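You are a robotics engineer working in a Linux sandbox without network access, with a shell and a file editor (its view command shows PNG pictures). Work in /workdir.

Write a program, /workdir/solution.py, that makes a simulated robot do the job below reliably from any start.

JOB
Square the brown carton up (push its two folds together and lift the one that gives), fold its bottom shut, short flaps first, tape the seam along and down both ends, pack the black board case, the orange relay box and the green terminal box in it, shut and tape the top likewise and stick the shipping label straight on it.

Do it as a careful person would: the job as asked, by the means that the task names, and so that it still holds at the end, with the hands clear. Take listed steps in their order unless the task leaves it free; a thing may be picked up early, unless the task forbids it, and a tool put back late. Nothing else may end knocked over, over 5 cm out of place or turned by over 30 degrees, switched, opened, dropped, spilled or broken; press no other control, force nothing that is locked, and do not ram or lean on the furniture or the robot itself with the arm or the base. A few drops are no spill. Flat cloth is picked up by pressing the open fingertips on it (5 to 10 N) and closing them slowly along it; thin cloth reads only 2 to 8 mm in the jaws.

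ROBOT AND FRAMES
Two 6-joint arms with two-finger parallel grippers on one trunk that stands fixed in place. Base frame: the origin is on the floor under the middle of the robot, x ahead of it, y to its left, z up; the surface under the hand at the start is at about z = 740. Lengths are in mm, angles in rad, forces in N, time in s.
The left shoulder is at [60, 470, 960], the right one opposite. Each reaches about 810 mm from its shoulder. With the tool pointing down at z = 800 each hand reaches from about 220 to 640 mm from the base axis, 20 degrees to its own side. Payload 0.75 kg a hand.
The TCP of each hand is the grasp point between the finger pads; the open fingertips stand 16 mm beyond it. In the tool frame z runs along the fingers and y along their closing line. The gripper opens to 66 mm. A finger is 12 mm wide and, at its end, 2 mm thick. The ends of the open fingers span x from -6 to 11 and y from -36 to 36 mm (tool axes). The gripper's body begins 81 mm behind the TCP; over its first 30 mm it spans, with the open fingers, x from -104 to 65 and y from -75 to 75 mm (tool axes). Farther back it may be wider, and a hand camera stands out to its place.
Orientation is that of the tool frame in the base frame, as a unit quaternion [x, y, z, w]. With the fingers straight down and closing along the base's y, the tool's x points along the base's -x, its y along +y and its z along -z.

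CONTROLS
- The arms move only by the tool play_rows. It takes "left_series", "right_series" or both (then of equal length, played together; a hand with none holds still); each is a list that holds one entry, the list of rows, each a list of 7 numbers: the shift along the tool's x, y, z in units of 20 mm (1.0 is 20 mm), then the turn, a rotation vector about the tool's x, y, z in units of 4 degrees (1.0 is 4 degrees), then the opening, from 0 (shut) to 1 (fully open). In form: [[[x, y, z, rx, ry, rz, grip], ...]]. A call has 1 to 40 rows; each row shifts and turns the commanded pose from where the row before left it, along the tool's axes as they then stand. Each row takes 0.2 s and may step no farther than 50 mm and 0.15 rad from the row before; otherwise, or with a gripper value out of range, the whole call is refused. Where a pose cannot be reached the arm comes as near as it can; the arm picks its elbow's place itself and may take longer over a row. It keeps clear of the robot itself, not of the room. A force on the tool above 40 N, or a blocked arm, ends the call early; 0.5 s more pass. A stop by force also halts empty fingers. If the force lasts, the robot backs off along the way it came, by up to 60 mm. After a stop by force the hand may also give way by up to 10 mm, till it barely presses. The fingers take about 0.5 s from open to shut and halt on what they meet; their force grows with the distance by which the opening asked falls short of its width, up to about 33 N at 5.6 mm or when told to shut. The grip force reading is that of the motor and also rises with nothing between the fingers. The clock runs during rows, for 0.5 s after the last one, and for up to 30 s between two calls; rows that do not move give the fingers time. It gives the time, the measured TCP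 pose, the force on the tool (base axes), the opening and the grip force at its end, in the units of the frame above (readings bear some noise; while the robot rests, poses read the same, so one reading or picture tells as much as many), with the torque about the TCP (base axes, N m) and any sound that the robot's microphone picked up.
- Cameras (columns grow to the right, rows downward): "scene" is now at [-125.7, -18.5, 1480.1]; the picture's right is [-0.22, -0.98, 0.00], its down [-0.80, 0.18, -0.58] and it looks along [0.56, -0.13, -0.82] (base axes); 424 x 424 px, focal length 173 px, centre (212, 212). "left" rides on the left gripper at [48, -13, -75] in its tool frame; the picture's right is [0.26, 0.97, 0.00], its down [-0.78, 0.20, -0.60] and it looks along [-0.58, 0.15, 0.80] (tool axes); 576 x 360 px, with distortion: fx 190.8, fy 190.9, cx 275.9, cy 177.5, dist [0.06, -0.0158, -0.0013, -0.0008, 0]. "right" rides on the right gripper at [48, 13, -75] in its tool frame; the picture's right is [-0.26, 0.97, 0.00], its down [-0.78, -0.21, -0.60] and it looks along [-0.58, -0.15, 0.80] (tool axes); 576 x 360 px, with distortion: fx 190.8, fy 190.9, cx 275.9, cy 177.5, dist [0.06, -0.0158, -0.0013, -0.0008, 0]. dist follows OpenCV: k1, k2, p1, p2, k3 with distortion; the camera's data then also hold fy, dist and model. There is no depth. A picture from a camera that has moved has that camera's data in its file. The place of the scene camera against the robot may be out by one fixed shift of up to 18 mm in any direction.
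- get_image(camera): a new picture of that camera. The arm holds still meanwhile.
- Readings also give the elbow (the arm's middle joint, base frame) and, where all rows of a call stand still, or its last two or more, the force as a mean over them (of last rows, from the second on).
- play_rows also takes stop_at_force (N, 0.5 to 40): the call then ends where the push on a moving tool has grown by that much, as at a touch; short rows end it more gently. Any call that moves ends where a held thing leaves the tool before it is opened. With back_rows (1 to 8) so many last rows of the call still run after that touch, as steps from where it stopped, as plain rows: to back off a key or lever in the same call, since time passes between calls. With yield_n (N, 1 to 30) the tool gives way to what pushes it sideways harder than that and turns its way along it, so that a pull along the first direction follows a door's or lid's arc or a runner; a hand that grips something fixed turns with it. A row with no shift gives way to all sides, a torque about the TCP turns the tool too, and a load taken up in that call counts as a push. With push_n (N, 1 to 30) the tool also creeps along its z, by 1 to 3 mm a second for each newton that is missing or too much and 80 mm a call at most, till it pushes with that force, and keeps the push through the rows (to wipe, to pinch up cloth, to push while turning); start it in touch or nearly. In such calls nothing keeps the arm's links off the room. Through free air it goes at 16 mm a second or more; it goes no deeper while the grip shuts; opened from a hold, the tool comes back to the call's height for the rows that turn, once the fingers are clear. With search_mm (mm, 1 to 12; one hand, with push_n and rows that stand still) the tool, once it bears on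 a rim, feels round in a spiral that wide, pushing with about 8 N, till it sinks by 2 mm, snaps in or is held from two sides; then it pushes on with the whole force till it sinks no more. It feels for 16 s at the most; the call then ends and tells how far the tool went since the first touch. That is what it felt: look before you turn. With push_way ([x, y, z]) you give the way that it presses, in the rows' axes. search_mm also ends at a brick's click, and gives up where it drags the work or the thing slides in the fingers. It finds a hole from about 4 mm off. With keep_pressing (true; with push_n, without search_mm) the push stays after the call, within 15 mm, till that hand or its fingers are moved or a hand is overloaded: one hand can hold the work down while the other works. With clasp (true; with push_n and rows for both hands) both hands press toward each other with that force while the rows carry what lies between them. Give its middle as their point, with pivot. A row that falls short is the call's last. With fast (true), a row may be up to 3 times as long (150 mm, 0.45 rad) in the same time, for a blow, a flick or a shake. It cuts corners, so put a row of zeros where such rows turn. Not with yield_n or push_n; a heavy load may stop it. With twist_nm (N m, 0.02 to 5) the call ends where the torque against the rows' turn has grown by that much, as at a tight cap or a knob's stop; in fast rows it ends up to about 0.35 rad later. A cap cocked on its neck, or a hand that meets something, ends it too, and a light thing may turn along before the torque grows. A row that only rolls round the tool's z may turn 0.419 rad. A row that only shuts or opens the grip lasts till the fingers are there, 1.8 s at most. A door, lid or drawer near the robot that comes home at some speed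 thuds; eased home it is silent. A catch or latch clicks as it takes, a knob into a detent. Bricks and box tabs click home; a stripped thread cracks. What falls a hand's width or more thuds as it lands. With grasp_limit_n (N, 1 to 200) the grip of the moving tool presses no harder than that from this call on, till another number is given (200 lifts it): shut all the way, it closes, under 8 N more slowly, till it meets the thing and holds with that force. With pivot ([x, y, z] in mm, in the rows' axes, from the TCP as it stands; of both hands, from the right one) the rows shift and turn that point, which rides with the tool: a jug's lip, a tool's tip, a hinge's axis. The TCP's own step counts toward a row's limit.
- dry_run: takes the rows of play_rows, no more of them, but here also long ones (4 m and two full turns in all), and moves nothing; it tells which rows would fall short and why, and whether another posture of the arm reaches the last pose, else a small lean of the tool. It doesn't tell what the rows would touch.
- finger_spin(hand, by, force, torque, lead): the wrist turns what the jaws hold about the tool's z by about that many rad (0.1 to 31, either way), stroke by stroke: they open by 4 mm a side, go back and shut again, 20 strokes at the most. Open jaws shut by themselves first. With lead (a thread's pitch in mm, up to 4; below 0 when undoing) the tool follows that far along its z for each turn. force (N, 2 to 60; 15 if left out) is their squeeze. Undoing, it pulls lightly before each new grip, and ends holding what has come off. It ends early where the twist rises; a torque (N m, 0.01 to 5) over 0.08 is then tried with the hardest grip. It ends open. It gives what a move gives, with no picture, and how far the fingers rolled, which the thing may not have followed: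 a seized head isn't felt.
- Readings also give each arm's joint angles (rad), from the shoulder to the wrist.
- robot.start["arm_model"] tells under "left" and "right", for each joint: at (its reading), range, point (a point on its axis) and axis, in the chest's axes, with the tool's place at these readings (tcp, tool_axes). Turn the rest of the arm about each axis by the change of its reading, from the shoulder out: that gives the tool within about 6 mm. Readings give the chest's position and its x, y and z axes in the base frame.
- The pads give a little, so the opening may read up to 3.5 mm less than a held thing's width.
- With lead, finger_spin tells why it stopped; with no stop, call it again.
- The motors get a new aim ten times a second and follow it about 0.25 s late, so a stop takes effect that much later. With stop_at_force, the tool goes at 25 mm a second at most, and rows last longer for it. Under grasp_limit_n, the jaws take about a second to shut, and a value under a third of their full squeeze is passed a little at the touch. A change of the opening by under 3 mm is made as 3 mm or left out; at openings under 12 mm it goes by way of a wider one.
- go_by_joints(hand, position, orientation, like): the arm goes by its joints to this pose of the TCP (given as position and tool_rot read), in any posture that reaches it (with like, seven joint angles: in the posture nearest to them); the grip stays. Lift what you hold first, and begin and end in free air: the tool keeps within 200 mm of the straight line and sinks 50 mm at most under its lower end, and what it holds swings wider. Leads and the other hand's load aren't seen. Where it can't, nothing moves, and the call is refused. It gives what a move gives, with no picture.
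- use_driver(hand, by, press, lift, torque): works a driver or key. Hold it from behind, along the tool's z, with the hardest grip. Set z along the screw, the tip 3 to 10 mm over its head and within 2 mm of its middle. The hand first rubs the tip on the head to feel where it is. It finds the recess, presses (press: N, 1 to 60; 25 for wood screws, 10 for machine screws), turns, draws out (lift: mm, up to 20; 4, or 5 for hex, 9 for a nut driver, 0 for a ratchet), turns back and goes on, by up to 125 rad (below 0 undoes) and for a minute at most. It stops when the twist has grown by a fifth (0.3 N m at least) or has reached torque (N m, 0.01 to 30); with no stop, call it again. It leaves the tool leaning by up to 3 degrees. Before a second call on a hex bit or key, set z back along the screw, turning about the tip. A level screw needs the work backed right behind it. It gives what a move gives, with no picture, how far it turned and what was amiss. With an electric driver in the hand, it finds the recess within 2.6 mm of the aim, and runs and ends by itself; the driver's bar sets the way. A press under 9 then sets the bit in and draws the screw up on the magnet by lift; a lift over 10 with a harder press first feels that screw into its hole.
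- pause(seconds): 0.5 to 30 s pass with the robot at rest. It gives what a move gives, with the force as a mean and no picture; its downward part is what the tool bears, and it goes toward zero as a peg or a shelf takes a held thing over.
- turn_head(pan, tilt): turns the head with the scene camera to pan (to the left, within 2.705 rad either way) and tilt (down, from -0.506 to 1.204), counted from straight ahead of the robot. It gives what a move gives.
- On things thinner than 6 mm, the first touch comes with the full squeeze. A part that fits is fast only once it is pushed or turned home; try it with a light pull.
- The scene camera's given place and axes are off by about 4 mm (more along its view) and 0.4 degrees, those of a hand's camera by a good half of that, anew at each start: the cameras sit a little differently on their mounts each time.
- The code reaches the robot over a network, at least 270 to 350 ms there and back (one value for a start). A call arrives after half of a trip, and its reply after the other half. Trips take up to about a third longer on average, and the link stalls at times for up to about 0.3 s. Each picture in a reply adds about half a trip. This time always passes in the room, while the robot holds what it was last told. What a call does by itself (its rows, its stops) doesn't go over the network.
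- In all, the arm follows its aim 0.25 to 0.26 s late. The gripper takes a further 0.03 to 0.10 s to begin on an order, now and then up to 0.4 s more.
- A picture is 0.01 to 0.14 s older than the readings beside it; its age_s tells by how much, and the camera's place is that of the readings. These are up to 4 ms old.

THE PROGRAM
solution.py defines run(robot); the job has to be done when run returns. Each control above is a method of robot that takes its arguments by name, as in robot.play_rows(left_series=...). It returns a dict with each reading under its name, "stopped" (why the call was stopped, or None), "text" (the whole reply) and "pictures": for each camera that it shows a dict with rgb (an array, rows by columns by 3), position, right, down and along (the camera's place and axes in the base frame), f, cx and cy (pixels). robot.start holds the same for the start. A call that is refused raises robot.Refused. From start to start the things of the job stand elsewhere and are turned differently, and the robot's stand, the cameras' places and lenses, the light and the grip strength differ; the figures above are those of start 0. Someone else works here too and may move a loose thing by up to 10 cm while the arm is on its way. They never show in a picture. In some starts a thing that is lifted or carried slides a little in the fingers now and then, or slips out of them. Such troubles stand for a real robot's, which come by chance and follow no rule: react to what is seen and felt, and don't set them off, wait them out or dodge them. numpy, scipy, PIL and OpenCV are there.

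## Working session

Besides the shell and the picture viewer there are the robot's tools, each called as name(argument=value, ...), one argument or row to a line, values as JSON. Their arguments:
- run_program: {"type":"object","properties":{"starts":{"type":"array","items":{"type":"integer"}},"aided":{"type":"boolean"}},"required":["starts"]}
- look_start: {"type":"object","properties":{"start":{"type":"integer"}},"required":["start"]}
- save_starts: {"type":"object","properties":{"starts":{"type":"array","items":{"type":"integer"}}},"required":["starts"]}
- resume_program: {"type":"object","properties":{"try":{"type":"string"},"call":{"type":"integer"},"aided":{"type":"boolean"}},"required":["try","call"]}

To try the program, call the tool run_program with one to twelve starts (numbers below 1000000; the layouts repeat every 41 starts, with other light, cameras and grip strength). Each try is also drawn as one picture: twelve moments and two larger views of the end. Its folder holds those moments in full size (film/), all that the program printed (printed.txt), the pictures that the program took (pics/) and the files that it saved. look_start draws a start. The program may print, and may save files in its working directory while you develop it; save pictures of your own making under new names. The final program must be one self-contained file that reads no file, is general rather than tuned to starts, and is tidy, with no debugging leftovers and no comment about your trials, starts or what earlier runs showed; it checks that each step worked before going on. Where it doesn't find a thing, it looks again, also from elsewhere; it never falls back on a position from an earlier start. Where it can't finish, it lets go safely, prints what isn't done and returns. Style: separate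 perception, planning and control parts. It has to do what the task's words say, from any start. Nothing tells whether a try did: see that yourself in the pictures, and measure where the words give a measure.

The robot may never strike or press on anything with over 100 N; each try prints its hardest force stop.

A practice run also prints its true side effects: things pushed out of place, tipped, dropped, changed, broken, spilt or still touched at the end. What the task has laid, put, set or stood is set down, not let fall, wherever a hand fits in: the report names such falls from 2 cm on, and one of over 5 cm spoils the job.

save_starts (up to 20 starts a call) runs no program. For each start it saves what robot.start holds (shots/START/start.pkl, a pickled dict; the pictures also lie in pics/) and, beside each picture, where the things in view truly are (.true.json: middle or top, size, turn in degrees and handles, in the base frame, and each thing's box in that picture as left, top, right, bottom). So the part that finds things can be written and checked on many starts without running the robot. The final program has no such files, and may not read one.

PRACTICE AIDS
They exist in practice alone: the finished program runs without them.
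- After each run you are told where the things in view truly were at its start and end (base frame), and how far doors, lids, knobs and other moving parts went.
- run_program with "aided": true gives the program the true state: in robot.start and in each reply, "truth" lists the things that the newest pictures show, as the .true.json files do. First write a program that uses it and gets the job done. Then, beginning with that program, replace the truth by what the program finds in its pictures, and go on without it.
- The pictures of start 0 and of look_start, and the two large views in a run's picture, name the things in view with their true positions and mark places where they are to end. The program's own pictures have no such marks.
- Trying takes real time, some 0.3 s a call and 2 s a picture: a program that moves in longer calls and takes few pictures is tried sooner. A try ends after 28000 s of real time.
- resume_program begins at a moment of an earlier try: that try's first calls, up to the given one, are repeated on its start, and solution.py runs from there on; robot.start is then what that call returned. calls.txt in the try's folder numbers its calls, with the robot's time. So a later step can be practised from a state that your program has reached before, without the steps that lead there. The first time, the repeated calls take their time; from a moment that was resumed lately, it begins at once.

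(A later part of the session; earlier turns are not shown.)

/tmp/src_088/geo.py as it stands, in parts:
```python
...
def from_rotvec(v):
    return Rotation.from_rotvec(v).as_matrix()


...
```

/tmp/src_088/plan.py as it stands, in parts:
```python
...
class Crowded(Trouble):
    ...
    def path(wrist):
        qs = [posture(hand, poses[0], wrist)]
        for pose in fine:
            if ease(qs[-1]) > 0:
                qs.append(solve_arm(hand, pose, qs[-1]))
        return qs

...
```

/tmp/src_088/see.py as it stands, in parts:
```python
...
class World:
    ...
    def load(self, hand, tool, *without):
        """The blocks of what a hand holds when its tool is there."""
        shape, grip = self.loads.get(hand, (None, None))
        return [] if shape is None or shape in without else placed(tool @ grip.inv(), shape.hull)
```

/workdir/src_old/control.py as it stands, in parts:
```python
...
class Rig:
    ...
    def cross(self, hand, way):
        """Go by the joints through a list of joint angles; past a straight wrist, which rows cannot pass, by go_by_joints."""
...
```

```bash
cd /workdir && cat > v/legs2.py <<'E'
import sys,pickle,numpy as np
from scipy.optimize import least_squares
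from scipy.spatial.transform import Rotation as Ro
H=np.array([-93.3,-17.4,0]); SZ=np.array([307,125,58.]); RC=np.array([140,-50,0.])
def pose(g,r):
    v=np.subtract(g['handles'][0],g['centre']); R0=Ro.from_quat(r['right_tool_rot']).as_matrix()@np.diag([1,-1,-1.])
    def res(w):
        R=Ro.from_rotvec(w).as_matrix()@R0; hx=np.hypot(*R[:2,0])
        return np.r_[(R@H-v)/.41,(np.degrees(np.arccos(R[2,2]))-g['tilt'])/.3,((np.degrees(np.arctan2(R[1,0],R[0,0]))-g['yaw']+180)%360-180)/(.3+.1/hx),(np.abs(R[2])@SZ-np.ptp(g['foot_top_z']))/.5,w/.15]
    s=least_squares(res,np.zeros(3)); return Ro.from_rotvec(s.x).as_matrix()@R0,np.degrees(R0.T@s.x),s.cost
def rows(run):
    for l in pickle.load(open('/tmp/legs_%s.pkl'%run,'rb')):
        T=l['T']; g=T['blue tape gun']; r=l['r']
        if g['tilt']<70 or not l['both']: continue
        k='bottom' if l['step']==5 else 'top'; a,b=(T.get('brown carton %s %s flap'%(n,k)) for n in('front','back'))
        if not(a and b): continue
        if a['pivot'][0]>b['pivot'][0]: a,b=b,a
        top=(np.add(a['pivot'],b['pivot']))/2; way=np.array(a['axis'])*np.sign(a['axis'][1]); way/=np.linalg.norm(way); back=np.cross(way,[0,0,1])
        R,slip,c=pose(g,r); p=np.array(g['centre'])+R@RC-top
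        pitch=np.degrees(np.arctan2(-R[2,0],-R[:,0]@way)); yaw=np.degrees(np.arctan2(R[:,2]@way,-R[:,2]@back))
        if p[2]>20 or p[2]<8 or abs(p@way)>112 or pitch<88: continue
        yield dict(run=l['run'],n=l['n'],step=l['step'],s=p@way,lat=p@back,z=p[2],pitch=pitch,tilt=np.degrees(np.arccos(R[2,2])),yaw=yaw,heard=r.get('heard',''),F=np.array(r['right_wrist_force'])@np.c_[way,back,[0,0,1]],fl=(a['now'],b['now']),slip=slip,gap=r['right_finger_gap'],q=r['right_joint angles'],cost=c)
if __name__=='__main__':
    for w in rows(sys.argv[1]):
        if w['run'].split('start')[1]+'@%d'%w['step'] in sys.argv[2:]:
            print('%s #%d s%4.0f lat%5.1f z%5.1f pitch%4.0f tilt%5.1f yaw%5.1f F(%3.0f %3.0f %3.0f) %s slip(%3.0f %3.0f %3.0f) %s'%(w['run'][-2:],w['n'],w['s'],w['lat'],w['z'],w['pitch'],w['tilt'],w['yaw'],*w['F'],'%.1f %.1f'%w['fl'],*w['slip'],w['heard']))
E
python3 v/legs2.py 88 19@5 24@5 30@12 22@5 | cut -c1-120
```

```text
19 #284 s-107 lat -0.9 z 14.1 pitch 109 tilt 92.1 yaw -6.7 F( -3   2  11) 90.3 90.3 slip( -2   1  -5) snap, rip
19 #285 s -88 lat -4.0 z 15.2 pitch 115 tilt 91.1 yaw -7.5 F( -7   3   9) 90.3 90.3 slip( -2  -0  -4) rip
19 #286 s -54 lat-14.6 z 14.6 pitch 115 tilt 89.9 yaw-10.4 F( -6   8   2) 90.3 90.3 slip( -4  -2  -5) rip
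19 #287 s -23 lat-14.2 z 15.5 pitch 116 tilt 89.9 yaw-10.2 F( -4   9   1) 90.3 90.3 slip( -4  -3  -5) rip
19 #288 s   7 lat-14.0 z 14.5 pitch 115 tilt 89.3 yaw -8.8 F( -5  -1   4) 90.3 90.3 slip( -2  -3  -4) 
19 #296 s  49 lat-22.1 z 15.0 pitch 117 tilt 89.0 yaw -9.3 F( -5  -4   4) 90.2 90.3 slip( -2  -4  -5) 
19 #297 s  81 lat-27.8 z 15.4 pitch 119 tilt 88.9 yaw-10.4 F( -7  -5   4) 90.3 90.3 slip( -3  -5  -5) snap
19 #298 s 107 lat-27.8 z 16.6 pitch 120 tilt 88.2 yaw -9.1 F( -8  -5   5) 90.3 90.3 slip( -2  -5  -6) 
19 #300 s  -3 lat-19.6 z 19.9 pitch 109 tilt 86.9 yaw -6.6 F(  4   9  -7) 90.3 90.3 slip( -1  -5  -6) 
19 #305 s  -8 lat-10.3 z 18.1 pitch 107 tilt 90.2 yaw -7.6 F(  1   1   0) 90.3 90.3 slip( -2  -5  -6) 
19 #308 s  -1 lat-11.5 z 16.1 pitch 113 tilt 88.9 yaw -6.5 F( -2   2  14) 90.2 90.3 slip( -1  -8  -9) rip
19 #309 s   9 lat-13.1 z 15.1 pitch 118 tilt 89.8 yaw -7.2 F( -6   3  13) 90.2 90.3 slip( -1  -7  -7) rip
19 #310 s  37 lat-14.2 z 15.4 pitch 118 tilt 89.2 yaw -6.8 F( -9  -3  10) 90.2 90.3 slip( -1  -7  -6) rip
19 #311 s  57 lat-13.4 z 15.3 pitch 116 tilt 88.0 yaw -5.4 F(-13  -5  12) 90.2 90.3 slip(  0  -9  -6) 
19 #312 s  70 lat-14.5 z 14.7 pitch 116 tilt 87.0 yaw -5.7 F(-14  -3  12) 90.2 90.3 slip(  0 -10  -5) 
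19 #313 s  86 lat-15.7 z 13.9 pitch 117 tilt 85.9 yaw -6.1 F(-11  -3  10) 90.2 90.3 slip(  1 -11  -5) 
19 #396 s-109 lat  1.6 z 19.5 pitch 106 tilt 92.8 yaw -5.9 F( -4  12  -6) 90.3 90.3 slip( -2   1  -3) 
19 #397 s-109 lat  1.7 z 19.5 pitch 106 tilt 92.8 yaw -5.9 F( -4  11  -7) 90.3 90.3 slip( -3   1  -3) 
19 #404 s-109 lat -0.1 z 13.3 pitch 108 tilt 91.1 yaw -4.3 F( -2   5   6) 90.3 90.3 slip( -2   1  -4) snap, rip
19 #405 s -82 lat -7.2 z 16.2 pitch 119 tilt 91.1 yaw -6.9 F( -3   2   5) 90.3 90.3 slip( -3   1  -5) rip
19 #406 s -49 lat-13.8 z 15.9 pitch 119 tilt 90.0 yaw -8.4 F( -5   9  -1) 90.3 90.3 slip( -4  -1  -5) rip
19 #407 s -20 lat-12.8 z 15.9 pitch 119 tilt 89.8 yaw -7.2 F( -5   8   1) 90.3 90.3 slip( -3  -2  -5) rip
19 #408 s  10 lat-14.3 z 15.3 pitch 120 tilt 89.8 yaw -7.1 F( -6  -3   2) 90.3 90.3 slip( -3  -3  -5) rip
19 #418 s  46 lat-17.4 z 16.0 pitch 121 tilt 89.1 yaw -6.2 F( -8  -4   3) 90.3 90.3 slip( -2  -3  -5) 
19 #419 s  72 lat-18.0 z 15.0 pitch 121 tilt 89.1 yaw -6.2 F( -9  -3   4) 90.2 90.3 slip( -2  -4  -5) 
19 #420 s  98 lat-17.2 z 15.1 pitch 121 tilt 89.3 yaw -6.3 F( -9  -4   4) 90.3 90.3 slip( -2  -4  -5) 
19 #427 s  -9 lat -9.1 z 19.2 pitch 107 tilt 90.8 yaw -7.4 F(  1   0   2) 90.2 90.3 slip( -2  -5  -6) 
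19 #431 s   1 lat-15.0 z 14.6 pitch 113 tilt 88.1 yaw -6.2 F( -4   1  16) 90.2 90.3 slip(  0  -7 -10) 
19 #432 s  20 lat-16.3 z 16.0 pitch 123 tilt 88.9 yaw -7.2 F( -5   5   9) 90.2 90.3 slip(  1  -6 -10) 
19 #433 s  49 lat-20.0 z 15.5 pitch 123 tilt 88.9 yaw -8.2 F( -9  -3  10) 90.2 90.3 slip( -0  -7 -10) 
19 #434 s  74 lat-18.5 z 15.7 pitch 124 tilt 88.1 yaw -6.8 F(-10  -1   8) 90.2 90.3 slip(  1  -7 -10) 
19 #435 s  93 lat-22.3 z 12.5 pitch 124 tilt 87.9 yaw -8.9 F(-10  -2   9) 90.2 90.3 slip( -0  -9  -9) 
19 #437 s  -1 lat-24.0 z 15.6 pitch 109 tilt 86.9 yaw -9.3 F(  4   9  -7) 90.2 90.3 slip( -2  -8  -9) 
19 #442 s   0 lat-23.4 z 15.8 pitch 109 tilt 87.2 yaw -8.7 F( -1  -0   3) 90.2 90.3 slip( -2  -8  -9) 
19 #445 s  -5 lat-21.7 z 15.9 pitch 113 tilt 85.2 yaw -5.5 F( -4   1  15) 90.3 90.3 slip(  1 -10 -12) 
19 #446 s  26 lat-29.2 z 17.6 pitch 124 tilt 84.9 yaw -8.7 F( -1   1   8) 90.3 90.3 slip(  1  -9 -13) 
19 #447 s  58 lat-34.1 z 18.3 pitch 126 tilt 84.1 yaw-10.0 F( -7  -5   5) 90.3 90.3 slip(  1 -10 -13) 
19 #448 s  87 lat-38.2 z 18.9 pitch 126 tilt 82.2 yaw -9.6 F( -8  -4   6) 90.3 90.3 slip(  2 -12 -14) 
19 #451 s  -3 lat-32.8 z 17.2 pitch 110 tilt 83.2 yaw -8.9 F(  2   8  -3) 90.3 90.3 slip( -1 -11 -11) 
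19 #524 s -94 lat -0.4 z 14.8 pitch 111 tilt 90.0 yaw -2.1 F( -1   1   8) 90.3 90.3 slip( -1   4  -6) snap, rip
19 #525 s -88 lat -1.8 z 15.8 pitch 116 tilt 90.0 yaw -2.4 F( -4   4  11) 90.3 90.3 slip( -1   4  -5) rip
19 #526 s -56 lat -5.6 z 15.7 pitch 116 tilt 89.9 yaw -3.1 F( -6   4   6) 90.3 90.3 slip( -1   4  -5) rip
19 #527 s -25 lat -5.4 z 15.1 pitch 115 tilt 89.3 yaw -2.6 F( -5   6   4) 90.3 90.3 slip( -1   3  -5) rip
19 #528 s   7 lat -4.9 z 14.8 pitch 116 tilt 89.3 yaw -1.5 F( -8  -4   8) 90.3 90.3 slip( -0   2  -5) rip
19 #536 s  34 lat -7.4 z 13.9 pitch 115 tilt 89.2 yaw -1.6 F(-10  -3   5) 90.3 90.3 slip( -1   2  -5) rip
19 #537 s  63 lat -8.1 z 13.8 pitch 116 tilt 89.2 yaw -2.1 F( -9  -3   6) 90.3 90.3 slip( -1   2  -4) rip
19 #538 s  84 lat -6.5 z 14.3 pitch 116 tilt 89.2 yaw -2.1 F(-11  -3   8) 90.3 90.3 slip( -1   1  -4) rip
19 #539 s  97 lat -8.4 z 14.1 pitch 117 tilt 89.0 yaw -2.6 F(-11  -4   6) 90.2 90.3 slip( -1   1  -5) rip
22 #227 s-106 lat 12.1 z 17.7 pitch 105 tilt 93.9 yaw  0.8 F( -3   9  -7) 90.3 90.3 slip( -4   1   5) 
22 #228 s-108 lat 11.5 z 16.8 pitch 104 tilt 93.7 yaw  0.7 F( -3  10  -8) 90.3 90.3 slip( -5   1   5) 
22 #236 s -91 lat  0.3 z 14.6 pitch 110 tilt 89.7 yaw -0.1 F( -0  -1   7) 90.3 90.3 slip( -4   0   3) snap, rip
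22 #237 s -87 lat  0.2 z 14.8 pitch 115 tilt 89.9 yaw  0.2 F( -8   3  10) 90.3 90.3 slip( -4  -1   3) rip
22 #238 s -53 lat  0.0 z 15.8 pitch 115 tilt 89.9 yaw  0.2 F( -7   5   5) 90.3 90.3 slip( -4   0   3) rip
22 #239 s -18 lat -1.8 z 16.2 pitch 115 tilt 89.0 yaw  0.4 F( -4  -3   1) 90.3 90.3 slip( -3   1   3) rip
22 #240 s   6 lat  1.8 z 15.4 pitch 115 tilt 90.0 yaw  0.4 F( -9  -4   6) 90.3 90.3 slip( -5   1   4) rip
22 #249 s  39 lat -0.3 z 14.8 pitch 115 tilt 89.9 yaw  0.5 F( -8  -3   6) 90.2 90.3 slip( -5   2   3) rip
22 #250 s  66 lat  0.1 z 14.4 pitch 115 tilt 90.0 yaw  0.6 F( -9  -4   6) 90.2 90.3 slip( -5   2   4) rip
22 #251 s  93 lat  1.2 z 14.7 pitch 116 tilt 89.9 yaw  0.6 F( -9  -3   6) 90.2 90.3 slip( -5   2   3) rip
22 #252 s 104 lat  0.7 z 15.8 pitch 115 tilt 89.9 yaw  0.5 F( -9  -4   8) 90.2 90.3 slip( -6   2   3) rip
24 #221 s-107 lat  2.2 z 19.0 pitch 106 tilt 91.8 yaw -4.6 F( -3  11  -7) 90.3 90.3 slip( -3   0   1) 
24 #227 s-102 lat -1.6 z 19.0 pitch 107 tilt 91.3 yaw -5.0 F(  1  -4  -6) 90.3 90.3 slip( -3   1   1) 
24 #230 s -98 lat -7.5 z 15.4 pitch 111 tilt 90.1 yaw -6.6 F( -0   1   7) 90.3 90.3 slip( -5  -2  -3) snap, rip
24 #231 s -90 lat -8.1 z 15.6 pitch 116 tilt 89.9 yaw -6.1 F( -7   2   8) 90.3 90.3 slip( -3  -2  -1) 
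24 #232 s -57 lat -9.0 z 15.8 pitch 116 tilt 88.9 yaw -5.0 F( -8   6   5) 90.3 90.3 slip( -2  -3  -2) rip
24 #233 s -28 lat-12.4 z 15.1 pitch 115 tilt 88.9 yaw -6.1 F( -8   2   6) 90.3 90.3 slip( -3  -4  -1) rip
24 #234 s   5 lat-13.5 z 15.7 pitch 115 tilt 88.2 yaw -6.4 F( -7  -2   5) 90.3 90.3 slip( -3  -5  -1) rip, rip
24 #244 s  31 lat-15.7 z 16.2 pitch 115 tilt 87.2 yaw -5.7 F(-11  -5   7) 90.2 90.3 slip( -3  -6  -2) 
24 #245 s  59 lat-15.8 z 16.0 pitch 115 tilt 87.0 yaw -5.2 F(-11  -4   6) 90.2 90.3 slip( -3  -7  -2) 
24 #246 s  83 lat-16.0 z 15.2 pitch 116 tilt 86.9 yaw -5.8 F(-11  -3   5) 90.2 90.3 slip( -3  -7  -1) 
24 #247 s  97 lat-16.0 z 15.0 pitch 117 tilt 87.1 yaw -6.8 F(-10  -3   6) 90.2 90.3 slip( -4  -7  -2) snap
24 #256 s  -3 lat -8.4 z 15.7 pitch 111 tilt 89.1 yaw -4.3 F( -0   4  10) 90.2 90.3 slip( -2  -6  -3) rip
24 #257 s   4 lat -8.0 z 14.8 pitch 115 tilt 89.1 yaw -3.6 F( -6   3   9) 90.2 90.3 slip( -1  -6  -2) rip
24 #258 s  34 lat-10.1 z 14.7 pitch 115 tilt 89.3 yaw -4.2 F( -9  -2   6) 90.2 90.3 slip( -1  -6  -2) rip
24 #259 s  62 lat-11.0 z 14.6 pitch 115 tilt 90.0 yaw -5.8 F( -7  -2   6) 90.2 90.3 slip( -3  -6  -1) rip
24 #260 s  89 lat -9.8 z 15.3 pitch 115 tilt 89.0 yaw -3.6 F(-10  -2   5) 90.2 90.3 slip( -0  -6  -2) rip
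24 #261 s 100 lat -9.9 z 14.2 pitch 116 tilt 89.2 yaw -4.5 F(-11  -4   8) 90.2 90.3 slip( -1  -7  -1) rip
30 #598 s-107 lat  2.0 z 19.9 pitch 107 tilt 92.0 yaw -3.7 F( -3  10 -10) 90.3 90.3 slip( -6   4  -3) 
30 #599 s-108 lat  1.9 z 19.2 pitch 106 tilt 91.9 yaw -3.7 F( -4   9 -10) 90.3 90.3 slip( -6   4  -2) 
30 #607 s -97 lat -4.2 z 15.2 pitch 110 tilt 90.0 yaw -3.0 F( -2   2   8) 90.3 90.3 slip( -7   3  -5) snap, rip
30 #608 s -87 lat -6.8 z 15.8 pitch 115 tilt 90.0 yaw -3.9 F( -5   4  11) 90.3 90.3 slip( -7   2  -5) rip
30 #609 s -55 lat -8.2 z 14.8 pitch 115 tilt 90.1 yaw -4.4 F( -7   6  -1) 90.3 90.3 slip( -7   2  -4) rip
30 #610 s -25 lat -8.1 z 13.9 pitch 114 tilt 89.2 yaw -3.8 F( -6   8  -1) 90.3 90.3 slip( -6   2  -3) rip
30 #611 s   5 lat-12.2 z 14.5 pitch 114 tilt 89.1 yaw -4.8 F( -7  -6   6) 90.3 90.3 slip( -6   1  -4) rip
30 #618 s  32 lat-13.9 z 15.3 pitch 115 tilt 87.1 yaw -3.8 F( -9  -5   8) 90.2 90.3 slip( -5  -1  -4) 
30 #619 s  60 lat-15.4 z 15.4 pitch 115 tilt 87.2 yaw -4.8 F(-10  -4   7) 90.2 90.3 slip( -6  -1  -4) 
30 #620 s  87 lat-15.1 z 15.2 pitch 115 tilt 87.0 yaw -4.3 F( -9  -5   6) 90.1 90.3 slip( -4  -1  -4) 
30 #621 s  99 lat-16.5 z 16.0 pitch 115 tilt 87.1 yaw -5.9 F(-10  -4   7) 90.1 90.3 slip( -6  -1  -4) 
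30 #631 s  -2 lat-10.5 z 14.9 pitch 109 tilt 89.0 yaw -5.2 F( -1   2   7) 90.0 90.3 slip( -5  -2  -5) rip
30 #632 s  22 lat-17.0 z 15.8 pitch 117 tilt 90.0 yaw -8.0 F( -1   4   6) 90.1 90.3 slip( -7  -2  -6) rip
30 #633 s  53 lat-18.2 z 17.1 pitch 118 tilt 88.9 yaw -6.9 F( -7  -6   6) 90.1 90.3 slip( -5  -2  -6) 
30 #634 s  71 lat-16.4 z 15.7 pitch 117 tilt 88.0 yaw -6.1 F( -9  -5   7) 90.1 90.3 slip( -5  -3  -6) 
30 #635 s  87 lat-17.6 z 15.0 pitch 115 tilt 87.7 yaw -6.6 F( -9  -3   7) 90.1 90.3 slip( -6  -4  -5) 
30 #636 s 109 lat-20.7 z 15.4 pitch 115 tilt 88.2 yaw -8.1 F( -7  -4   6) 90.1 90.3 slip( -6  -4  -5) snap
30 #718 s-106 lat 10.6 z 15.4 pitch 105 tilt 93.9 yaw -2.0 F( -5  10 -11) 90.3 90.3 slip( -5   6  -2) 
30 #719 s-106 lat 10.6 z 15.4 pitch 105 tilt 93.9 yaw -2.0 F( -4   9 -11) 90.3 90.3 slip( -5   6  -2) 
30 #724 s -97 lat -1.8 z 18.0 pitch 108 tilt 90.0 yaw -0.8 F( -1   2 -14) 90.3 90.3 slip( -4   7  -3) 
30 #726 s -96 lat -0.9 z 15.0 pitch 110 tilt 89.1 yaw  0.5 F( -1   1   9) 90.3 90.3 slip( -3   5  -5) snap, rip
30 #727 s -84 lat -2.0 z 15.2 pitch 119 tilt 89.9 yaw -1.0 F( -6  -1   8) 90.3 90.3 slip( -4   5  -5) rip
30 #728 s -51 lat -4.1 z 14.8 pitch 118 tilt 90.1 yaw -2.2 F( -7   5  -0) 90.3 90.3 slip( -5   5  -4) rip
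30 #729 s -21 lat -5.2 z 15.2 pitch 118 tilt 90.1 yaw -3.1 F( -6   7  -1) 90.3 90.3 slip( -5   5  -4) rip
30 #730 s  15 lat -4.3 z 16.1 pitch 119 tilt 90.1 yaw -2.3 F( -5   5  -2) 90.3 90.3 slip( -4   6  -4) rip
30 #737 s  41 lat -3.3 z 15.8 pitch 119 tilt 89.0 yaw -1.1 F( -7  -5   5) 90.2 90.3 slip( -3   5  -4) rip
30 #738 s  69 lat -1.2 z 15.3 pitch 119 tilt 89.2 yaw -1.0 F( -8  -6   6) 90.2 90.3 slip( -3   5  -4) rip
30 #739 s  93 lat -0.5 z 16.3 pitch 119 tilt 89.2 yaw -1.0 F( -8  -5   5) 90.2 90.3 slip( -2   5  -5) rip
30 #740 s 111 lat -4.8 z 15.6 pitch 119 tilt 90.1 yaw -3.5 F( -6  -5   2) 90.2 90.3 slip( -4   5  -4) 
```

```bash
cd /workdir && sed -i 's/ or pitch<88: continue/: continue/' v/legs2.py && python3 - <<'E'
import sys; sys.path.insert(0,'v')
from legs2 import *
import itertools
for run in ('79','88'):
    W=[w for w in rows(run) if w['F'][2]>-4.5 and w['z']<18.5]
    f=[w for w in W if w['pitch']>88]
    for lo,hi in((-40,-18),(-18,-15),(-15,-13),(-13,-11),(-11,-8),(-8,8),(8,30)):
        x=[w for w in f if lo<=w['lat']<hi and -70<w['s']<90]; print('lat',lo,hi,'%d/%d'%(sum('rip' in w['heard'] for w in x),len(x)),end=' | ')
    print()
    for k,g in itertools.groupby(W,key=lambda w:(w['run'],w['step'])):
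        g=list(g); o=''; last=None
        for w in g[:16]:
            if last and (w['pitch']>88)!=(last['pitch']>88): o+='| '
            o+='%.0f '%w['lat']; last=w
        print(k[0][1:].replace('start',''),k[1],o,' yaw %.0f'%np.median([w['yaw'] for w in g if w['pitch']>88][:6]))
E
grep -n "def gun_grip" -A14 src/eyes.py; grep -n "def fit_gun_grip" -B1 -A22 src/see.py
```

```text
lat -40 -18 0/5 | lat -18 -15 0/8 | lat -15 -13 7/12 | lat -13 -11 15/16 | lat -11 -8 41/41 | lat -8 8 88/90 | lat 8 30 0/0 | 
79_13 5 -3 -7 -8 | -1 -3 -7 -7 -7 -7 -7 -6 -6   yaw 1
79_13 12 -2 -4 -5 | -2 -8 -9 -14 -13 -16 -17 -22 -7 -13 -13 -16 -20   yaw -3
79_14 5 -1 -2 -3 | -1 -6 -9 -9 -12 -11 -15 | -0 -3 -3 | -1 -3 -5   yaw -3
79_14 12 -2 -3 -5 | 1 -5 -5 -7 -9 -10 -9 -13 -13   yaw -2
79_15 5 0 -2 -2 | 0 -7 -8 -10 -8 -10 -10 -13 -14   yaw -3
79_15 12 2 2 0 | 3 -0 -1 -3 -3 -6 -4 -4 -5   yaw -0
79_19 5 -4 -5 -5 | -6 -10 -10 -12 -13 -14 -14 -15 | -1 -3 -2 | -2 -10   yaw -5
79_20 5 2 3 -1 | 2 -2 -3 -4 -2 -3 -2 -1   yaw 1
79_20 12 -1 -3 -5 | 3 -3 -2 -2 -6 -6 -6 -8 -7   yaw 1
79_25 5 -5 -7 -6 | 2 -6 -4 -6 -7 -8 -6 -6 -7   yaw -1
79_25 12 -1 -3 -5 | 3 -2 -5 -8 -9 -12 -14 -15 -15 | -1 -2 -5 | 0   yaw -1
79_26 5 -6 -7 -7 | 2 -3 -3 -1 -2 -3 -1 -0 0   yaw -0
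79_26 12 -2 -3 -4 | 3 -5 -4 -6 -6 -7 -8 -8 -7   yaw -0
79_27 5 -1 -2 -2 | -2 -7 -10 -10 -10 -10 -11 -11   yaw -5
79_3 5 1 -0 -0 | 7 -3 -5 -7 -8 -8 -6 -8 -6   yaw -3
79_31 5 -3 -4 -5 | -1 -7 -9 -11 -9 -10 -9 -11 -11   yaw -1
79_31 12 1 0 -0 | 2 -3 -3 -3 -3 -5 -6 -4 -4   yaw 2
79_36 5 -4 -6 -7 | -1 -9 -9 -10 -10 -9 -13 -14 -11   yaw -3
79_36 12 3 -1 0 2 0 -1 | 1 -7 -9 -9 -11 -14 -18 -17 -19 -6   yaw -5
79_38 5 -4 -5 -8 | 0 -4 -5 -7 -8 -8 -11 -11 -11   yaw 1
79_38 12 -0 -4 -5 | 1 -1 1 2 1 -1 -2 -0 -2   yaw 1
lat -40 -18 1/17 | lat -18 -15 3/24 | lat -15 -13 9/23 | lat -13 -11 22/25 | lat -11 -8 38/40 | lat -8 8 104/106 | lat 8 30 0/0 | 
88_19 5 -4 -5 -5 | -1 -4 -15 -14 -14 -22 -28 -28 -10 -11 -13 -14 -13   yaw -9
88_19 12 -0 -5 -5 | -2 -3 -5 -7 -8 -12 -13 -12 -11   yaw -3
88_21 5 -4 -3 -4 | -0 -0 -3 -4 -3 -3 -4 -3   yaw -2
88_21 12 -1 -2 -4 | 1 4 4 3 5 2 4 -0 1   yaw 1
88_22 5 7 4 3 | 0 0 0 -2 2 -0 0 1 1   yaw 0
88_22 12 -0 -3 -4 | 3 4 3 4 5 2 5 4 5   yaw 2
88_23 5 1 2 1 | 1 -0 -0 -0 -1 -4 -4 -4 -3   yaw -2
88_23 12 2 -1 -1 | -1 -1 -3 -2 -3 -7 -6 -7 -10   yaw -2
88_24 5 -1 -3 -2 | -7 -8 -9 -12 -13 -16 -16 -16 -16 -8 -8 -10 -11   yaw -6
88_24 12 2 1 0 | 3 0 -6 -7 -9 -12 -11 -11 -15   yaw -6
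88_27 5 -2 -2 -2 | -0 -5 -8 -8 -8 -10 -9 -8 -11 | -13 -15 3 0   yaw -5
88_27 12 2 -0 -0 | 2 0 -11 -12 -13 -14 -16 -16 -16 -10 -15 -14 -19   yaw -7
88_28 5 -2 -3 -5 | -3 -2 -3 -2 -1 -4 -3 -2   yaw -2
88_28 12 -0 -4 -5 | -0 0 -2 -0 -2 -5 -6 -5 -7   yaw -0
88_29 5 -3 -4 -5 | -4 -1 -2 -5 -2 -6 -5 -5 -5   yaw -1
88_29 12 -8 -10 -10 | -2 -2 -3 -4 -3 -2 -1 -2 -0   yaw 1
88_3 5 3 2 0 | 4 6 6 6 7 5 5 6 6   yaw 1
88_3 12 1 -4 -3 | 3 3 3 3 5 4 3 1 -0   yaw 1
88_30 5 -3 -5 -4 | -7 -7 -10 -11 -11 -13 -9 -10 -10   yaw -5
88_30 12 1 -2 -2 | -4 -7 -8 -8 -12 -14 -15 -15 -17 -10 -17 -18 -16   yaw -4
88_32 5 -5 -6 -8 | -1 1 -2 -4 -2 -7 -6 -5 -5   yaw -1
88_32 12 -0 0 -1 | -1 0 -1 -1 -3 -5 -3 -2 -3   yaw -1
88_36 5 -3 -4 -4 | -2 -1 -3 -5 -5 -2 -2 -0   yaw -2
88_36 12 -1 -2 -3 | 2 2 3 1 -1 -1 -2 -2 -0   yaw 0
81:    def gun_grip(self):
82-        """The right tool's pose on the gun in its fingers."""
83-        own = self.rig.look("right").coarse()
84-        grip, agree = fit_gun_grip(self.views(["scene", "left"], GUN) + [own], self.rig.arms["right"].pose, self.world.loads["right"][1])
85-        if agree > 0.35:
86-            self.world.loads["right"] = GUN, grip
87-        return self.world.loads["right"][1]
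88-
89-    def share(self, camera, points, paint, *wanted):
90-        return share_of(*self.views([camera], *wanted), points, paint)
87-
88:def fit_gun_grip(views, tool, grip):
89-    """The tool's pose on the gun that it holds; the gun mostly pivots about the closing line. And the views' agreement."""
90-    last = grip.inv() @ GUN_GRIP
91-    guess = np.r_[last.p, np.degrees(rotvec(last.R))] * vec(1, 0, 1, 0, 1, 0)
92-    p, counts = fit_outline(views, lambda p: GUN.painted(tool @ small_pose(p) @ GUN_GRIP.inv()), guess, vec(5, 1, 4, 2, 7, 1),
93-                            (24, 16, 10, 6, 4, 3), spacing=4.0)
94-    return GUN_GRIP @ small_pose(p).inv(), agreement(counts)
95-
96-
97-def share_of(view, points, paint):
98-    """The share of those points in sight that show a paint; NaN if few are in sight."""
99-    rgb, seen = view.colours(points, 12 if paint == "black" else 35)
100-    red, green, blue = rgb[seen].T
101-    shows = {"tape": blue < 0.36 * red, "lit tape": (blue < 0.3 * red) & (red > 125),
102-             "lit card": (blue > 0.42 * red) & (blue < 0.7 * red) & (red > 115), "print": (blue > 0.75 * red) & (red > 80),
103-             "orange": green < 0.6 * red, "green": green > 1.3 * red, "black": (blue > 0.7 * red) & (red < 70)}[paint]
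104-    return shows.mean() if seen.sum() > len(points) / 4 else np.nan
105-
106-
107-def tape_spots(carton):
108-    """Points that the tape has to cover: on the seam, on the left end and on the right end."""
109-    down = lattice((LENGTH / 2 + BOARD, 0, 1), (-8, 8, 3), (-42, -14, 6))
110-    return [carton.top @ points for points in (lattice((-100, 100, 21), (-8, 8, 3), (0, 0, 1)), down * vec(-1, 1, 1), down)]
```

```bash
cd /workdir && sed -n 95,236p src/vision.py; sed -n 1,60p src/eyes.py
```

```text
                    continue
                count = int(2 * half[a] / spacing)
                local = np.zeros((count, 3))
                local[:, a] = half[a] * ((2 * np.arange(count) + 1) / count - 1)
                local[:, b], local[:, c] = side_b * half[b], side_c * half[c]
                out = np.cross(np.eye(3)[a], local - origin)
                out *= (np.sign(side_b * out[:, b] + side_c * out[:, c]) / np.linalg.norm(out, axis=1))[:, None]
                shown = c if sees_b else b
                rim = 2 * half[shown] * np.abs(out[:, shown]) * (half[shown] < 2)
                found.append(np.column_stack([np.full(count, index), local, pose @ local, out @ pose.R.T,
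                                              np.tile(pose.R[:, a], (count, 1)), rim]))
        found = np.vstack(found)
        points, out = found[:, 4:7], found[:, 7:10]
        distance = np.linalg.norm(points - eye, axis=1)[:, None]
        before = hidden + [item for other in painted if other != paint for item in painted[other]]
        found = found[~(rays_hit(blocks, eye, points + 0.3 * out) | rays_hit(blocks, eye, points + 0.02 * distance * out)
                        | rays_hit(before, eye, points, 0.97))]
        self.index, self.local, self.points = found[:, 0].astype(int), found[:, 1:4], found[:, 4:7]
        self.out, self.along = found[:, 7:10], found[:, 10:13]
        self.rim = found[:, 13]                # how broad a board's cut edge shows beside the point

    def moved(self, painted):
        blocks = painted[self.paint]
        R, p = np.array([pose.R for pose, _ in blocks]), np.array([pose.p for pose, _ in blocks])
        return np.einsum("nij,nj->ni", R[self.index], self.local) + p[self.index]


def find_edges(view, pose, outline, reach):
    """Near each outline point, the place where its paint ends: pixels, normals, which were found and which in view."""
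    _, mix, inside, outside, lit = PAINTS[outline.paint]
    uv = view.project(outline.points, pose)
    tangent = view.project(outline.points + 0.5 * outline.along, pose) - uv
    normal = tangent[:, ::-1] * vec(-1, 1) / (np.linalg.norm(tangent, axis=1)[:, None] + 1e-9)
    normal *= np.sign(((view.project(outline.points + 0.5 * outline.out, pose) - uv) * normal).sum(1))[:, None]
    steps = np.arange(-reach - 3, reach + 3.01, 0.5)
    line = uv[:, None] + normal[:, None] * steps[None, :, None]
    rgb = view.sample(line)
    framed = ((line > 1) & (line < vec(*view.rgb.shape[1::-1]) - 2)).all(2)
    ink, value = np.where(framed, rgb @ vec(*mix), np.nan), rgb.mean(2)
    fall = np.nan_to_num(ink[:, :-4] - ink[:, 4:], nan=-1)
    fall[:, :4] = fall[:, -4:] = -1
    n, i = np.arange(len(uv)), np.clip(fall.argmax(1), 1, fall.shape[1] - 4)
    before, peak, after = fall[n, i - 1], fall[n, i], fall[n, i + 1]
    offset = steps[i + 2] + 0.25 * (before - after) / np.minimum(before - 2 * peak + after, -1e-6)
    inner, outer = np.maximum(i - 3, 0), i + 7
    in_view = framed[:, len(steps) // 2] & ((outline.points - pose.p) @ pose.R[:, 2] > 20)
    found = (in_view & (peak > 12) & (before > 0) & (after > 0) & (ink[n, inner] > inside) & (ink[n, outer] < outside)
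             & (value[n, outer] >= lit))
    return uv + normal * offset[:, None], normal, found, in_view


def fit_outline(views, model, guess, spread, reaches=(12, 8, 5, 3), cameras=None, spacing=6.0):
    """Fit model(parameters) -> painted blocks to the edges in the views; spread is how far each may be off the guess.

    Gives the parameters and, for each view, how many outline points agree and how many are in view."""
    cameras = cameras or (lambda _: [view.pose for view in views])
    guess, spread, x = np.array(guess, float), np.array(spread, float), np.zeros(len(guess))
    for reach in reaches:
        painted, matches = model(guess + x * spread), []
        for number, (view, pose) in enumerate(zip(views, cameras(guess + x * spread))):
            for paint in (paint for paint in painted if len(PAINTS[paint]) > 1):
                outline = Outline(painted, paint, pose.p, view.hidden, spacing)
                if len(outline.points):
                    pixels = reach if view.camera != "scene" else max(2, reach / 3)
                    uv, normal, found, in_view = find_edges(view, pose, outline, pixels)
                    per_mm = view.focal[0] / np.linalg.norm(outline.points - pose.p, axis=1)
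                    matches.append((number, outline, uv, normal, found / (1 + 2 * per_mm * outline.rim), in_view, per_mm))

        def misses(x):
            painted, poses = model(guess + x * spread), cameras(guess + x * spread)
            return [((views[number].project(outline.moved(painted), poses[number]) - uv) * normal).sum(1) * weight
                    for number, outline, uv, normal, weight, *_ in matches] + [np.zeros(1)]

        scale = reach / 6
        for _ in range(3):
            miss = np.concatenate(misses(x))
            slopes = np.column_stack([np.concatenate(misses(x + 1e-3 * e)) - miss for e in np.eye(len(x))]) / 1e-3
            trust = 1 / (1 + (miss / scale) ** 2) / (1 + scale) ** 2
            information = slopes.T @ (trust[:, None] * slopes) + np.eye(len(x))
            x = x - np.linalg.solve(information, slopes.T @ (trust * miss) + x)
    counts = np.zeros((len(views), 2), int)
    for miss, (number, *_, weight, in_view, per_mm) in zip(misses(x), matches):
        counts[number] += ((np.abs(miss) < np.maximum(1.5, 2.2 * per_mm) * weight) & (weight > 0)).sum(), in_view.sum()
    return guess + x * spread, counts


def draw_pattern(painted, eye, centre, scale):
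    """The blocks as a map at the centre's height shows them to the eye, on a strip of bench; and where that is drawn."""
    spots = []
    for paint, blocks in painted.items():
        for light, shown in ((1 if paint == "card" else 0.62, CORNERS), (1, CORNERS[1::2])):
            for pose, half in blocks:
                rays = pose @ (shown * half) - eye
                spots.append(((eye + rays * (centre[2] - eye[2]) / rays[:, 2:] - centre)[:, :2], light * vec(*PAINTS[paint][0])))
    half = (np.abs(np.vstack([spot for spot, _ in spots])).max(0) / scale).astype(int) + 5
    canvas = np.zeros((*(3 * (2 * half + 1)), 4), np.float32)
    canvas[..., :3] = PAINTS["bench"][0]
    for spot, colour in spots:
        cells = np.round(16 * (3 * (spot / scale + half) + 1))[:, ::-1].astype(np.int32)
        cv2.fillConvexPoly(canvas, cv2.convexHull(cells), (*colour, 1), shift=4)
    canvas = cv2.GaussianBlur(cv2.resize(canvas, None, fx=1 / 3, fy=1 / 3, interpolation=cv2.INTER_AREA), (0, 0), 4 / scale)
    return canvas[..., :3] @ OPPONENTS, cv2.dilate(np.float32(canvas[..., 3] > 0.3), np.ones((7, 7))), half


def match_pattern(view, model, height, middle, spread, turns, scale):
    """The place, within spread of the middle, and the turn at which model(x, y, turn) is likest to the view."""
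    patterns = [draw_pattern(model(*middle, turn), view.pose.p, vec(*middle, height), scale) for turn in turns]
    border = np.max([half for *_, half in patterns], axis=0)
    cells = border + np.ceil(spread / scale).astype(int)
    image, places = view.from_above(height, middle - scale * cells, middle + scale * (cells + 0.5), scale)
    image[view.hides(places) | (image.max(2) == 0)] = PAINTS["bench"][0]
    image = image @ OPPONENTS
    best = (None, -1.0)
    for turn, (pattern, mask, half) in zip(turns, patterns):
        (top, left), (bottom, right) = border - half, image.shape[:2] - border + half
        likeness = cv2.matchTemplate(image[top:bottom, left:right], pattern, cv2.TM_CCOEFF_NORMED, mask=mask)
        likeness[~(np.abs(likeness) <= 1)] = 0
        _, peak, _, (column, row) = cv2.minMaxLoc(likeness)
        if peak > best[1]:
            best = (np.r_[middle + scale * (vec(row, column) - cells + border), turn], peak)
    return best[0]


def likeness_of(view, painted, centre):
    """How like the blocks are to what the view shows of their place (1 at the most); less if much of it is hidden."""
    pattern, mask, half = draw_pattern(painted, view.pose.p, centre, 2.0)
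    image, places = view.from_above(centre[2], centre[:2] - 2 * half, centre[:2] + 2 * half + 1, 2.0)
    shown = (mask > 0) & ~view.hides(places) & (image.max(2) > 0)
    image = cv2.GaussianBlur(image, (0, 0), 1.0)
    if not shown.any():
        return 0.0
    a, b = ((part[shown] - part[shown].mean(0)).ravel() for part in (pattern, image @ OPPONENTS))
    return 2 * a @ b / (a @ a + b @ b + 1) * min(1, shown.sum() / mask.sum() / 0.6)


def search(view, model, height, middle, spread, turns):
    """Where the view shows model(x, y, turn), within spread of the middle, and how like it that is."""
    place = match_pattern(view, model, height, middle, spread, turns, 5.0)
    place = match_pattern(view, model, height, place[:2], vec(60, 60), turns, 5.0)
    place = match_pattern(view, model, height, place[:2], vec(18, 18), place[2] + np.arange(-12, 13, 4), 3.0)
    place = match_pattern(view, model, height, place[:2], vec(6, 6), place[2] + np.arange(-4, 4.1, 1), 2.0)
    return place, likeness_of(view, model(*place), vec(*place[:2], height))
# ---------------------------------------------------------------- control: looking
class Eyes:
    """Takes pictures and keeps what is known of the bench up to date with them."""

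    def __init__(self, rig, world):
        self.rig, self.world = rig, world

    def seeing(self, view, *wanted):
        """The view, knowing that the arms and all known things but the wanted ones may stand in its way."""
        view = copy.copy(view)
        view.hidden = self.world.blocks(*wanted)
        for hand, arm in self.rig.arms.items():
            view.hidden += finger_blocks(arm.pose, arm.gap) if hand == view.camera else arm_blocks(hand, arm.q, arm.gap)
            view.hidden += self.world.load(hand, arm.pose, *wanted)
        return view

    def views(self, cameras, *wanted):
        return [self.seeing(self.rig.look(camera), *wanted) for camera in cameras]

    def flat_carton(self, view):
        """Search a view of the whole bench for the flat carton."""
        carton, likeness = search_carton(self.seeing(view, Carton), Carton(np.zeros(3)), *WHOLE_BENCH, np.arange(-180, 0, 8.0))
        if likeness > 0.55:
            self.world.carton = carton
        return likeness > 0.55

    def calibrate(self, views):
        """Learn the joints' zeros and the cameras' mounts and colours from views of the flat carton, and which way round it lies."""
        parts, flat, agreements = calibrate(views, self.world.carton)
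        close = [view for view in views if view.camera != "scene"]
        if slot_darkness(close, other_way_round(flat)) > slot_darkness(close, flat):
            parts, flat, agreements = calibrate(views, other_way_round(flat))
        if np.percentile(agreements, 15) < 0.5:
            raise Trouble("the views of the flat carton do not agree")
        for camera, (zero, self.rig.mounts[camera]) in parts.items():
            self.rig.gains[camera] = self.rig.gains[camera] * white_balance([view for view in views if view.camera == camera], flat)
            if camera in HANDS:
                self.rig.arms[camera].calibrate(zero)
        self.world.carton = flat

    def bench(self):
        self.world.map = BenchMap(*self.views(["scene"]), points_on(self.world.blocks(Carton)))

    def carton(self, view, guesses, give=5.0):
        """Find the carton in a view, near one of the states that it may be in; the first is the likeliest."""
        view = self.seeing(view, Carton)

        def fits():
            first, *others = (fit_carton([view], guess, give) for guess in guesses)
            yield max([first] + [fit for fit in others if fit[1] > first[1] + 0.04], key=lambda fit: fit[1])
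            for guess in guesses:
                start, _ = search_carton(view, guess, guess.place[:2], NEARBY, guess.place[2] + np.arange(-48, 49, 8))
                yield fit_carton([view], start, give)

        (carton, _), agree = choose(fits(), lambda fit: fit[1], 0.72)
        if agree > 0.58:
            self.world.carton = carton
        return agree > 0.58

    def thing(self, view, *shapes):
```

```bash
cd /workdir && sed -n 1,128p src/control.py; sed -n 1,30p src/vision.py | cut -c1-200; grep -n "def small_pose" -A4 src/*.py
```

```text
# ---------------------------------------------------------------- control: the soft arms
SAG = np.radians(vec(0, 0.15, 0.125, 0.42, 0.1, 0))         # rad a joint gives per N m of the arm's weight
DRAG = np.radians(vec(0.09, 0.15, 0.35, 0.18, 0.2, 0.22))   # rad a joint trails its aim, by friction
LOAD_DRAG = np.radians(vec(0, 0.088, 0, 0, 0, 0))           # and that much more per N m
GIVE = np.radians(vec(0.75, 0.22, 0.14, 0.55, 0.3, 0))      # rad a joint gives per N m of a push


class Arm:
    """One arm: where it truly is, and what must be commanded to bring it to a true pose."""

    def __init__(self, hand, reading):
        self.hand = hand
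        self.zero = np.zeros(6)        # the true joint angles less the read ones
        self.trim = np.zeros(6)        # the learnt rest of the tracking error
        self.read(reading)
        self.opening = min(OPEN, self.gap)
        self.stand()

    def read(self, reading):
        self.q_read = np.delete(np.array(reading[self.hand + "_joint angles"], float), 2)
        self.gap = reading[self.hand + "_finger_gap"]

    def stand(self):
        """Take the place where the arm stands for its goal; what the robot aims at is then only roughly known."""
        self.goal, self.push = self.q, NO_PUSH
        self.heading = np.zeros(6)     # the way each joint last went
        self.aim, self.exact = tool_pose(self.hand, self.q_read), False

    def calibrate(self, zero):
        self.goal, self.zero = self.goal + zero - self.zero, zero

    @property
    def q(self):
        return self.q_read + self.zero

    @property
    def pose(self):
        return tool_pose(self.hand, self.q)

    @property
    def target(self):
        return tool_pose(self.hand, self.goal)

    @property
    def miss(self):
        return self.pose.p - self.target.p

    def holds(self, width):
        return max(width / 3, width - 5) < self.gap < width + 5

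    def command(self, q, push):
        """Take q as the next goal, pushing with that force there, and give the pose to command for it."""
        self.heading = np.clip(self.heading + (q - self.goal) / np.radians(0.15), -1, 1)
        self.goal, self.push = q, push
        torques = weight_torques(self.hand, q)
        lead = (DRAG + LOAD_DRAG * np.abs(torques)) * self.heading - SAG * torques - self.trim
        lead += GIVE * joint_torques(self.hand, q, [(5, self.target @ (12 * Z), push)])
        return tool_pose(self.hand, q - self.zero + lead)

    def learn(self):
        """Take the present miss into the trim, so that the next command makes it good."""
        miss = self.q - self.goal
        large = np.abs(miss) > np.radians(0.07)
        self.trim = np.clip(self.trim + miss * large, -0.06, 0.06)
        self.heading = np.where(large, -np.sign(miss), self.heading)


class Rig:
    """Both arms and the cameras."""

    def __init__(self, robot):
        self.robot = robot
        self.arms = {hand: Arm(hand, robot.start) for hand in HANDS}
        self.mounts = dict.fromkeys(HANDS + ("scene",), Pose())     # a camera's true pose in the frame given for it
        self.gains = dict.fromkeys(self.mounts, np.ones(3))         # what undoes a camera's colour cast
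        self.heard = ""

    def call(self, name, **arguments):
        try:
            reply = getattr(self.robot, name)(**arguments)
        except self.robot.Refused as refusal:
            raise Trouble(f"{name} was refused: {refusal}") from None
        self.heard += str(reply.get("heard", ""))
        if "left_position" in reply:
            for arm in self.arms.values():
                arm.read(reply)
        if reply.get("stopped") or "short by" in reply["text"]:
            for hand, arm in self.arms.items():
                if hand + "_series" in arguments or arguments.get("hand") == hand:
                    arm.stand()
            raise Trouble(f"a move ended early: {reply.get('stopped') or 'it was out of reach'}")
        return reply

    def look(self, camera):
        picture = self.call("get_image", camera=camera)["pictures"][camera]
        return View(picture, self.mounts[camera], self.arms.get(camera), self.gains[camera])

    def play(self, paths, rest=0):
        """Run equally long lists of (joint angles, opening, push), easing into the end, and rest for some rows."""
        aims = [[(self.arms[hand].command(q, push), opening) for q, opening, push in path] for hand, path in paths.items()]
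        arms, steps, rows = [self.arms[hand] for hand in paths], list(zip(*aims)), {hand: [] for hand in paths}
        for step in steps:
            size = np.max([vec(*arm.aim.gap(pose)) / (48, 8.2) for arm, (pose, _) in zip(arms, step)])
            shares = [1 / left for left in range(int(size) + 1, 0, -1)]
            if step is steps[-1]:
                shares[-1:] = [0.55, 0.67] * int(size > 0.03) + [1] * (1 + rest)
            for arm, (pose, opening) in zip(arms, step):
                for share in shares:
                    via = arm.aim.toward(pose, share)
                    shift = arm.aim.inv() @ via
                    rows[arm.hand].append(np.r_[shift.p / 20, np.degrees(rotvec(shift.R)) / 4, opening / OPEN].round(9).tolist())
                    arm.aim, arm.opening = via, opening
        for first in range(0, len(rows[arms[0].hand]), 40):
            self.call("play_rows", **{hand + "_series": [series[first:first + 40]] for hand, series in rows.items()})

    def move(self, left=None, right=None, pace=20, turn=5, rest=0, settle=0, holds=None, within=np.inf):
        """Go in straight lines through waypoints, at most pace mm and turn degrees a row.

        A waypoint is a pose, an opening, a force to push with, or a tuple of these. Then the hands may settle;
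        they have to end within so many mm of their goals; and holds is the width of what the right hand, or else
        the left one, has to have in its fingers."""
        ways, paths = {}, {}
        for arm, way in zip(self.arms.values(), (left, right)):
            if way is not None:
                now = (arm.target, arm.opening, arm.push)
                ways[arm.hand], paths[arm.hand] = [now] + waypoints(way, *now), [(arm.goal,)]
        for i in range(max(map(len, ways.values())) - 1):
            legs = {hand: (way[min(i, len(way) - 1)], way[min(i + 1, len(way) - 1)]) for hand, way in ways.items()}
# ---------------------------------------------------------------- perception: cameras, outlines and patterns
# For each paint: its colour; the mix of channels that is high on it; the least of that inside and the most outside;
# and how bright what lies outside has to be for an edge to count.
PAINTS = {"card": ((150, 120, 80), (1, 0, -1.2), 10, 2, 60), "orange": ((190, 105, 30), (1, 0, -1), 40, 20, 45),
          "green": ((35, 125, 60), (-1, 2, -1), 45, 45, 45), "blue": ((30, 80, 140), (0, -2, 2), 36, 38, 0),
          "tape": ((190, 115, 35), (1, 0, -1), 50, 80, 0),
          "black": ((30, 32, 36), (-0.3, -0.4, -0.3), -100, -55, 0), "white": ((225, 225, 215), (0.3, 0.3, 0.4), 130, 200, 0),
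          "print": ((235, 237, 230),), "hub": ((50, 95, 150),), "steel": ((90, 95, 100),), "roller": ((90, 60, 25),),
          "bench": ((132, 153, 164),)}
CORNERS = np.array(list(itertools.product((-1, 1), repeat=3)))
OPPONENTS = np.array([(0.25, 0.25, 0.25), (0.8, 0, -0.8), (-0.5, 1, -0.5)], np.float32).T


class View:
    """A picture and the camera that took it; hidden are blocks that may stand in its way."""

    def __init__(self, picture, mount=Pose(), arm=None, gain=np.ones(3)):
        self.rgb = cv2.GaussianBlur(np.minimum(picture["rgb"] * gain, 255 * gain.min()).astype(np.float32), (0, 0), 0.7)
        self.focal = vec(picture["f"], picture.get("fy", picture["f"]))
        self.centre = vec(picture["cx"], picture["cy"])
        self.dist = np.array(picture.get("dist", np.zeros(5)), float)
        self.given = Pose(picture["position"], axes(picture["along"], x=np.array(picture["right"], float)))
        self.camera, self.pose, self.hidden = "scene", self.given @ mount, []
        if arm is not None:
            self.camera, self.q_read = arm.hand, arm.q_read
            self.on_tool = tool_pose(arm.hand, arm.q_read).inv() @ self.given
            self.pose = self.calibrated(arm.zero, mount)

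    def coarse(self):
        """The view at half its size, in which the soft edges of what is near the lens are sharp."""
src/see.py:10:def small_pose(x):
src/see.py-11-    return Pose(x[:3], from_rotvec(np.radians(x[3:])))
src/see.py-12-
src/see.py-13-
src/see.py-14-def agreement(counts, least=20):
```

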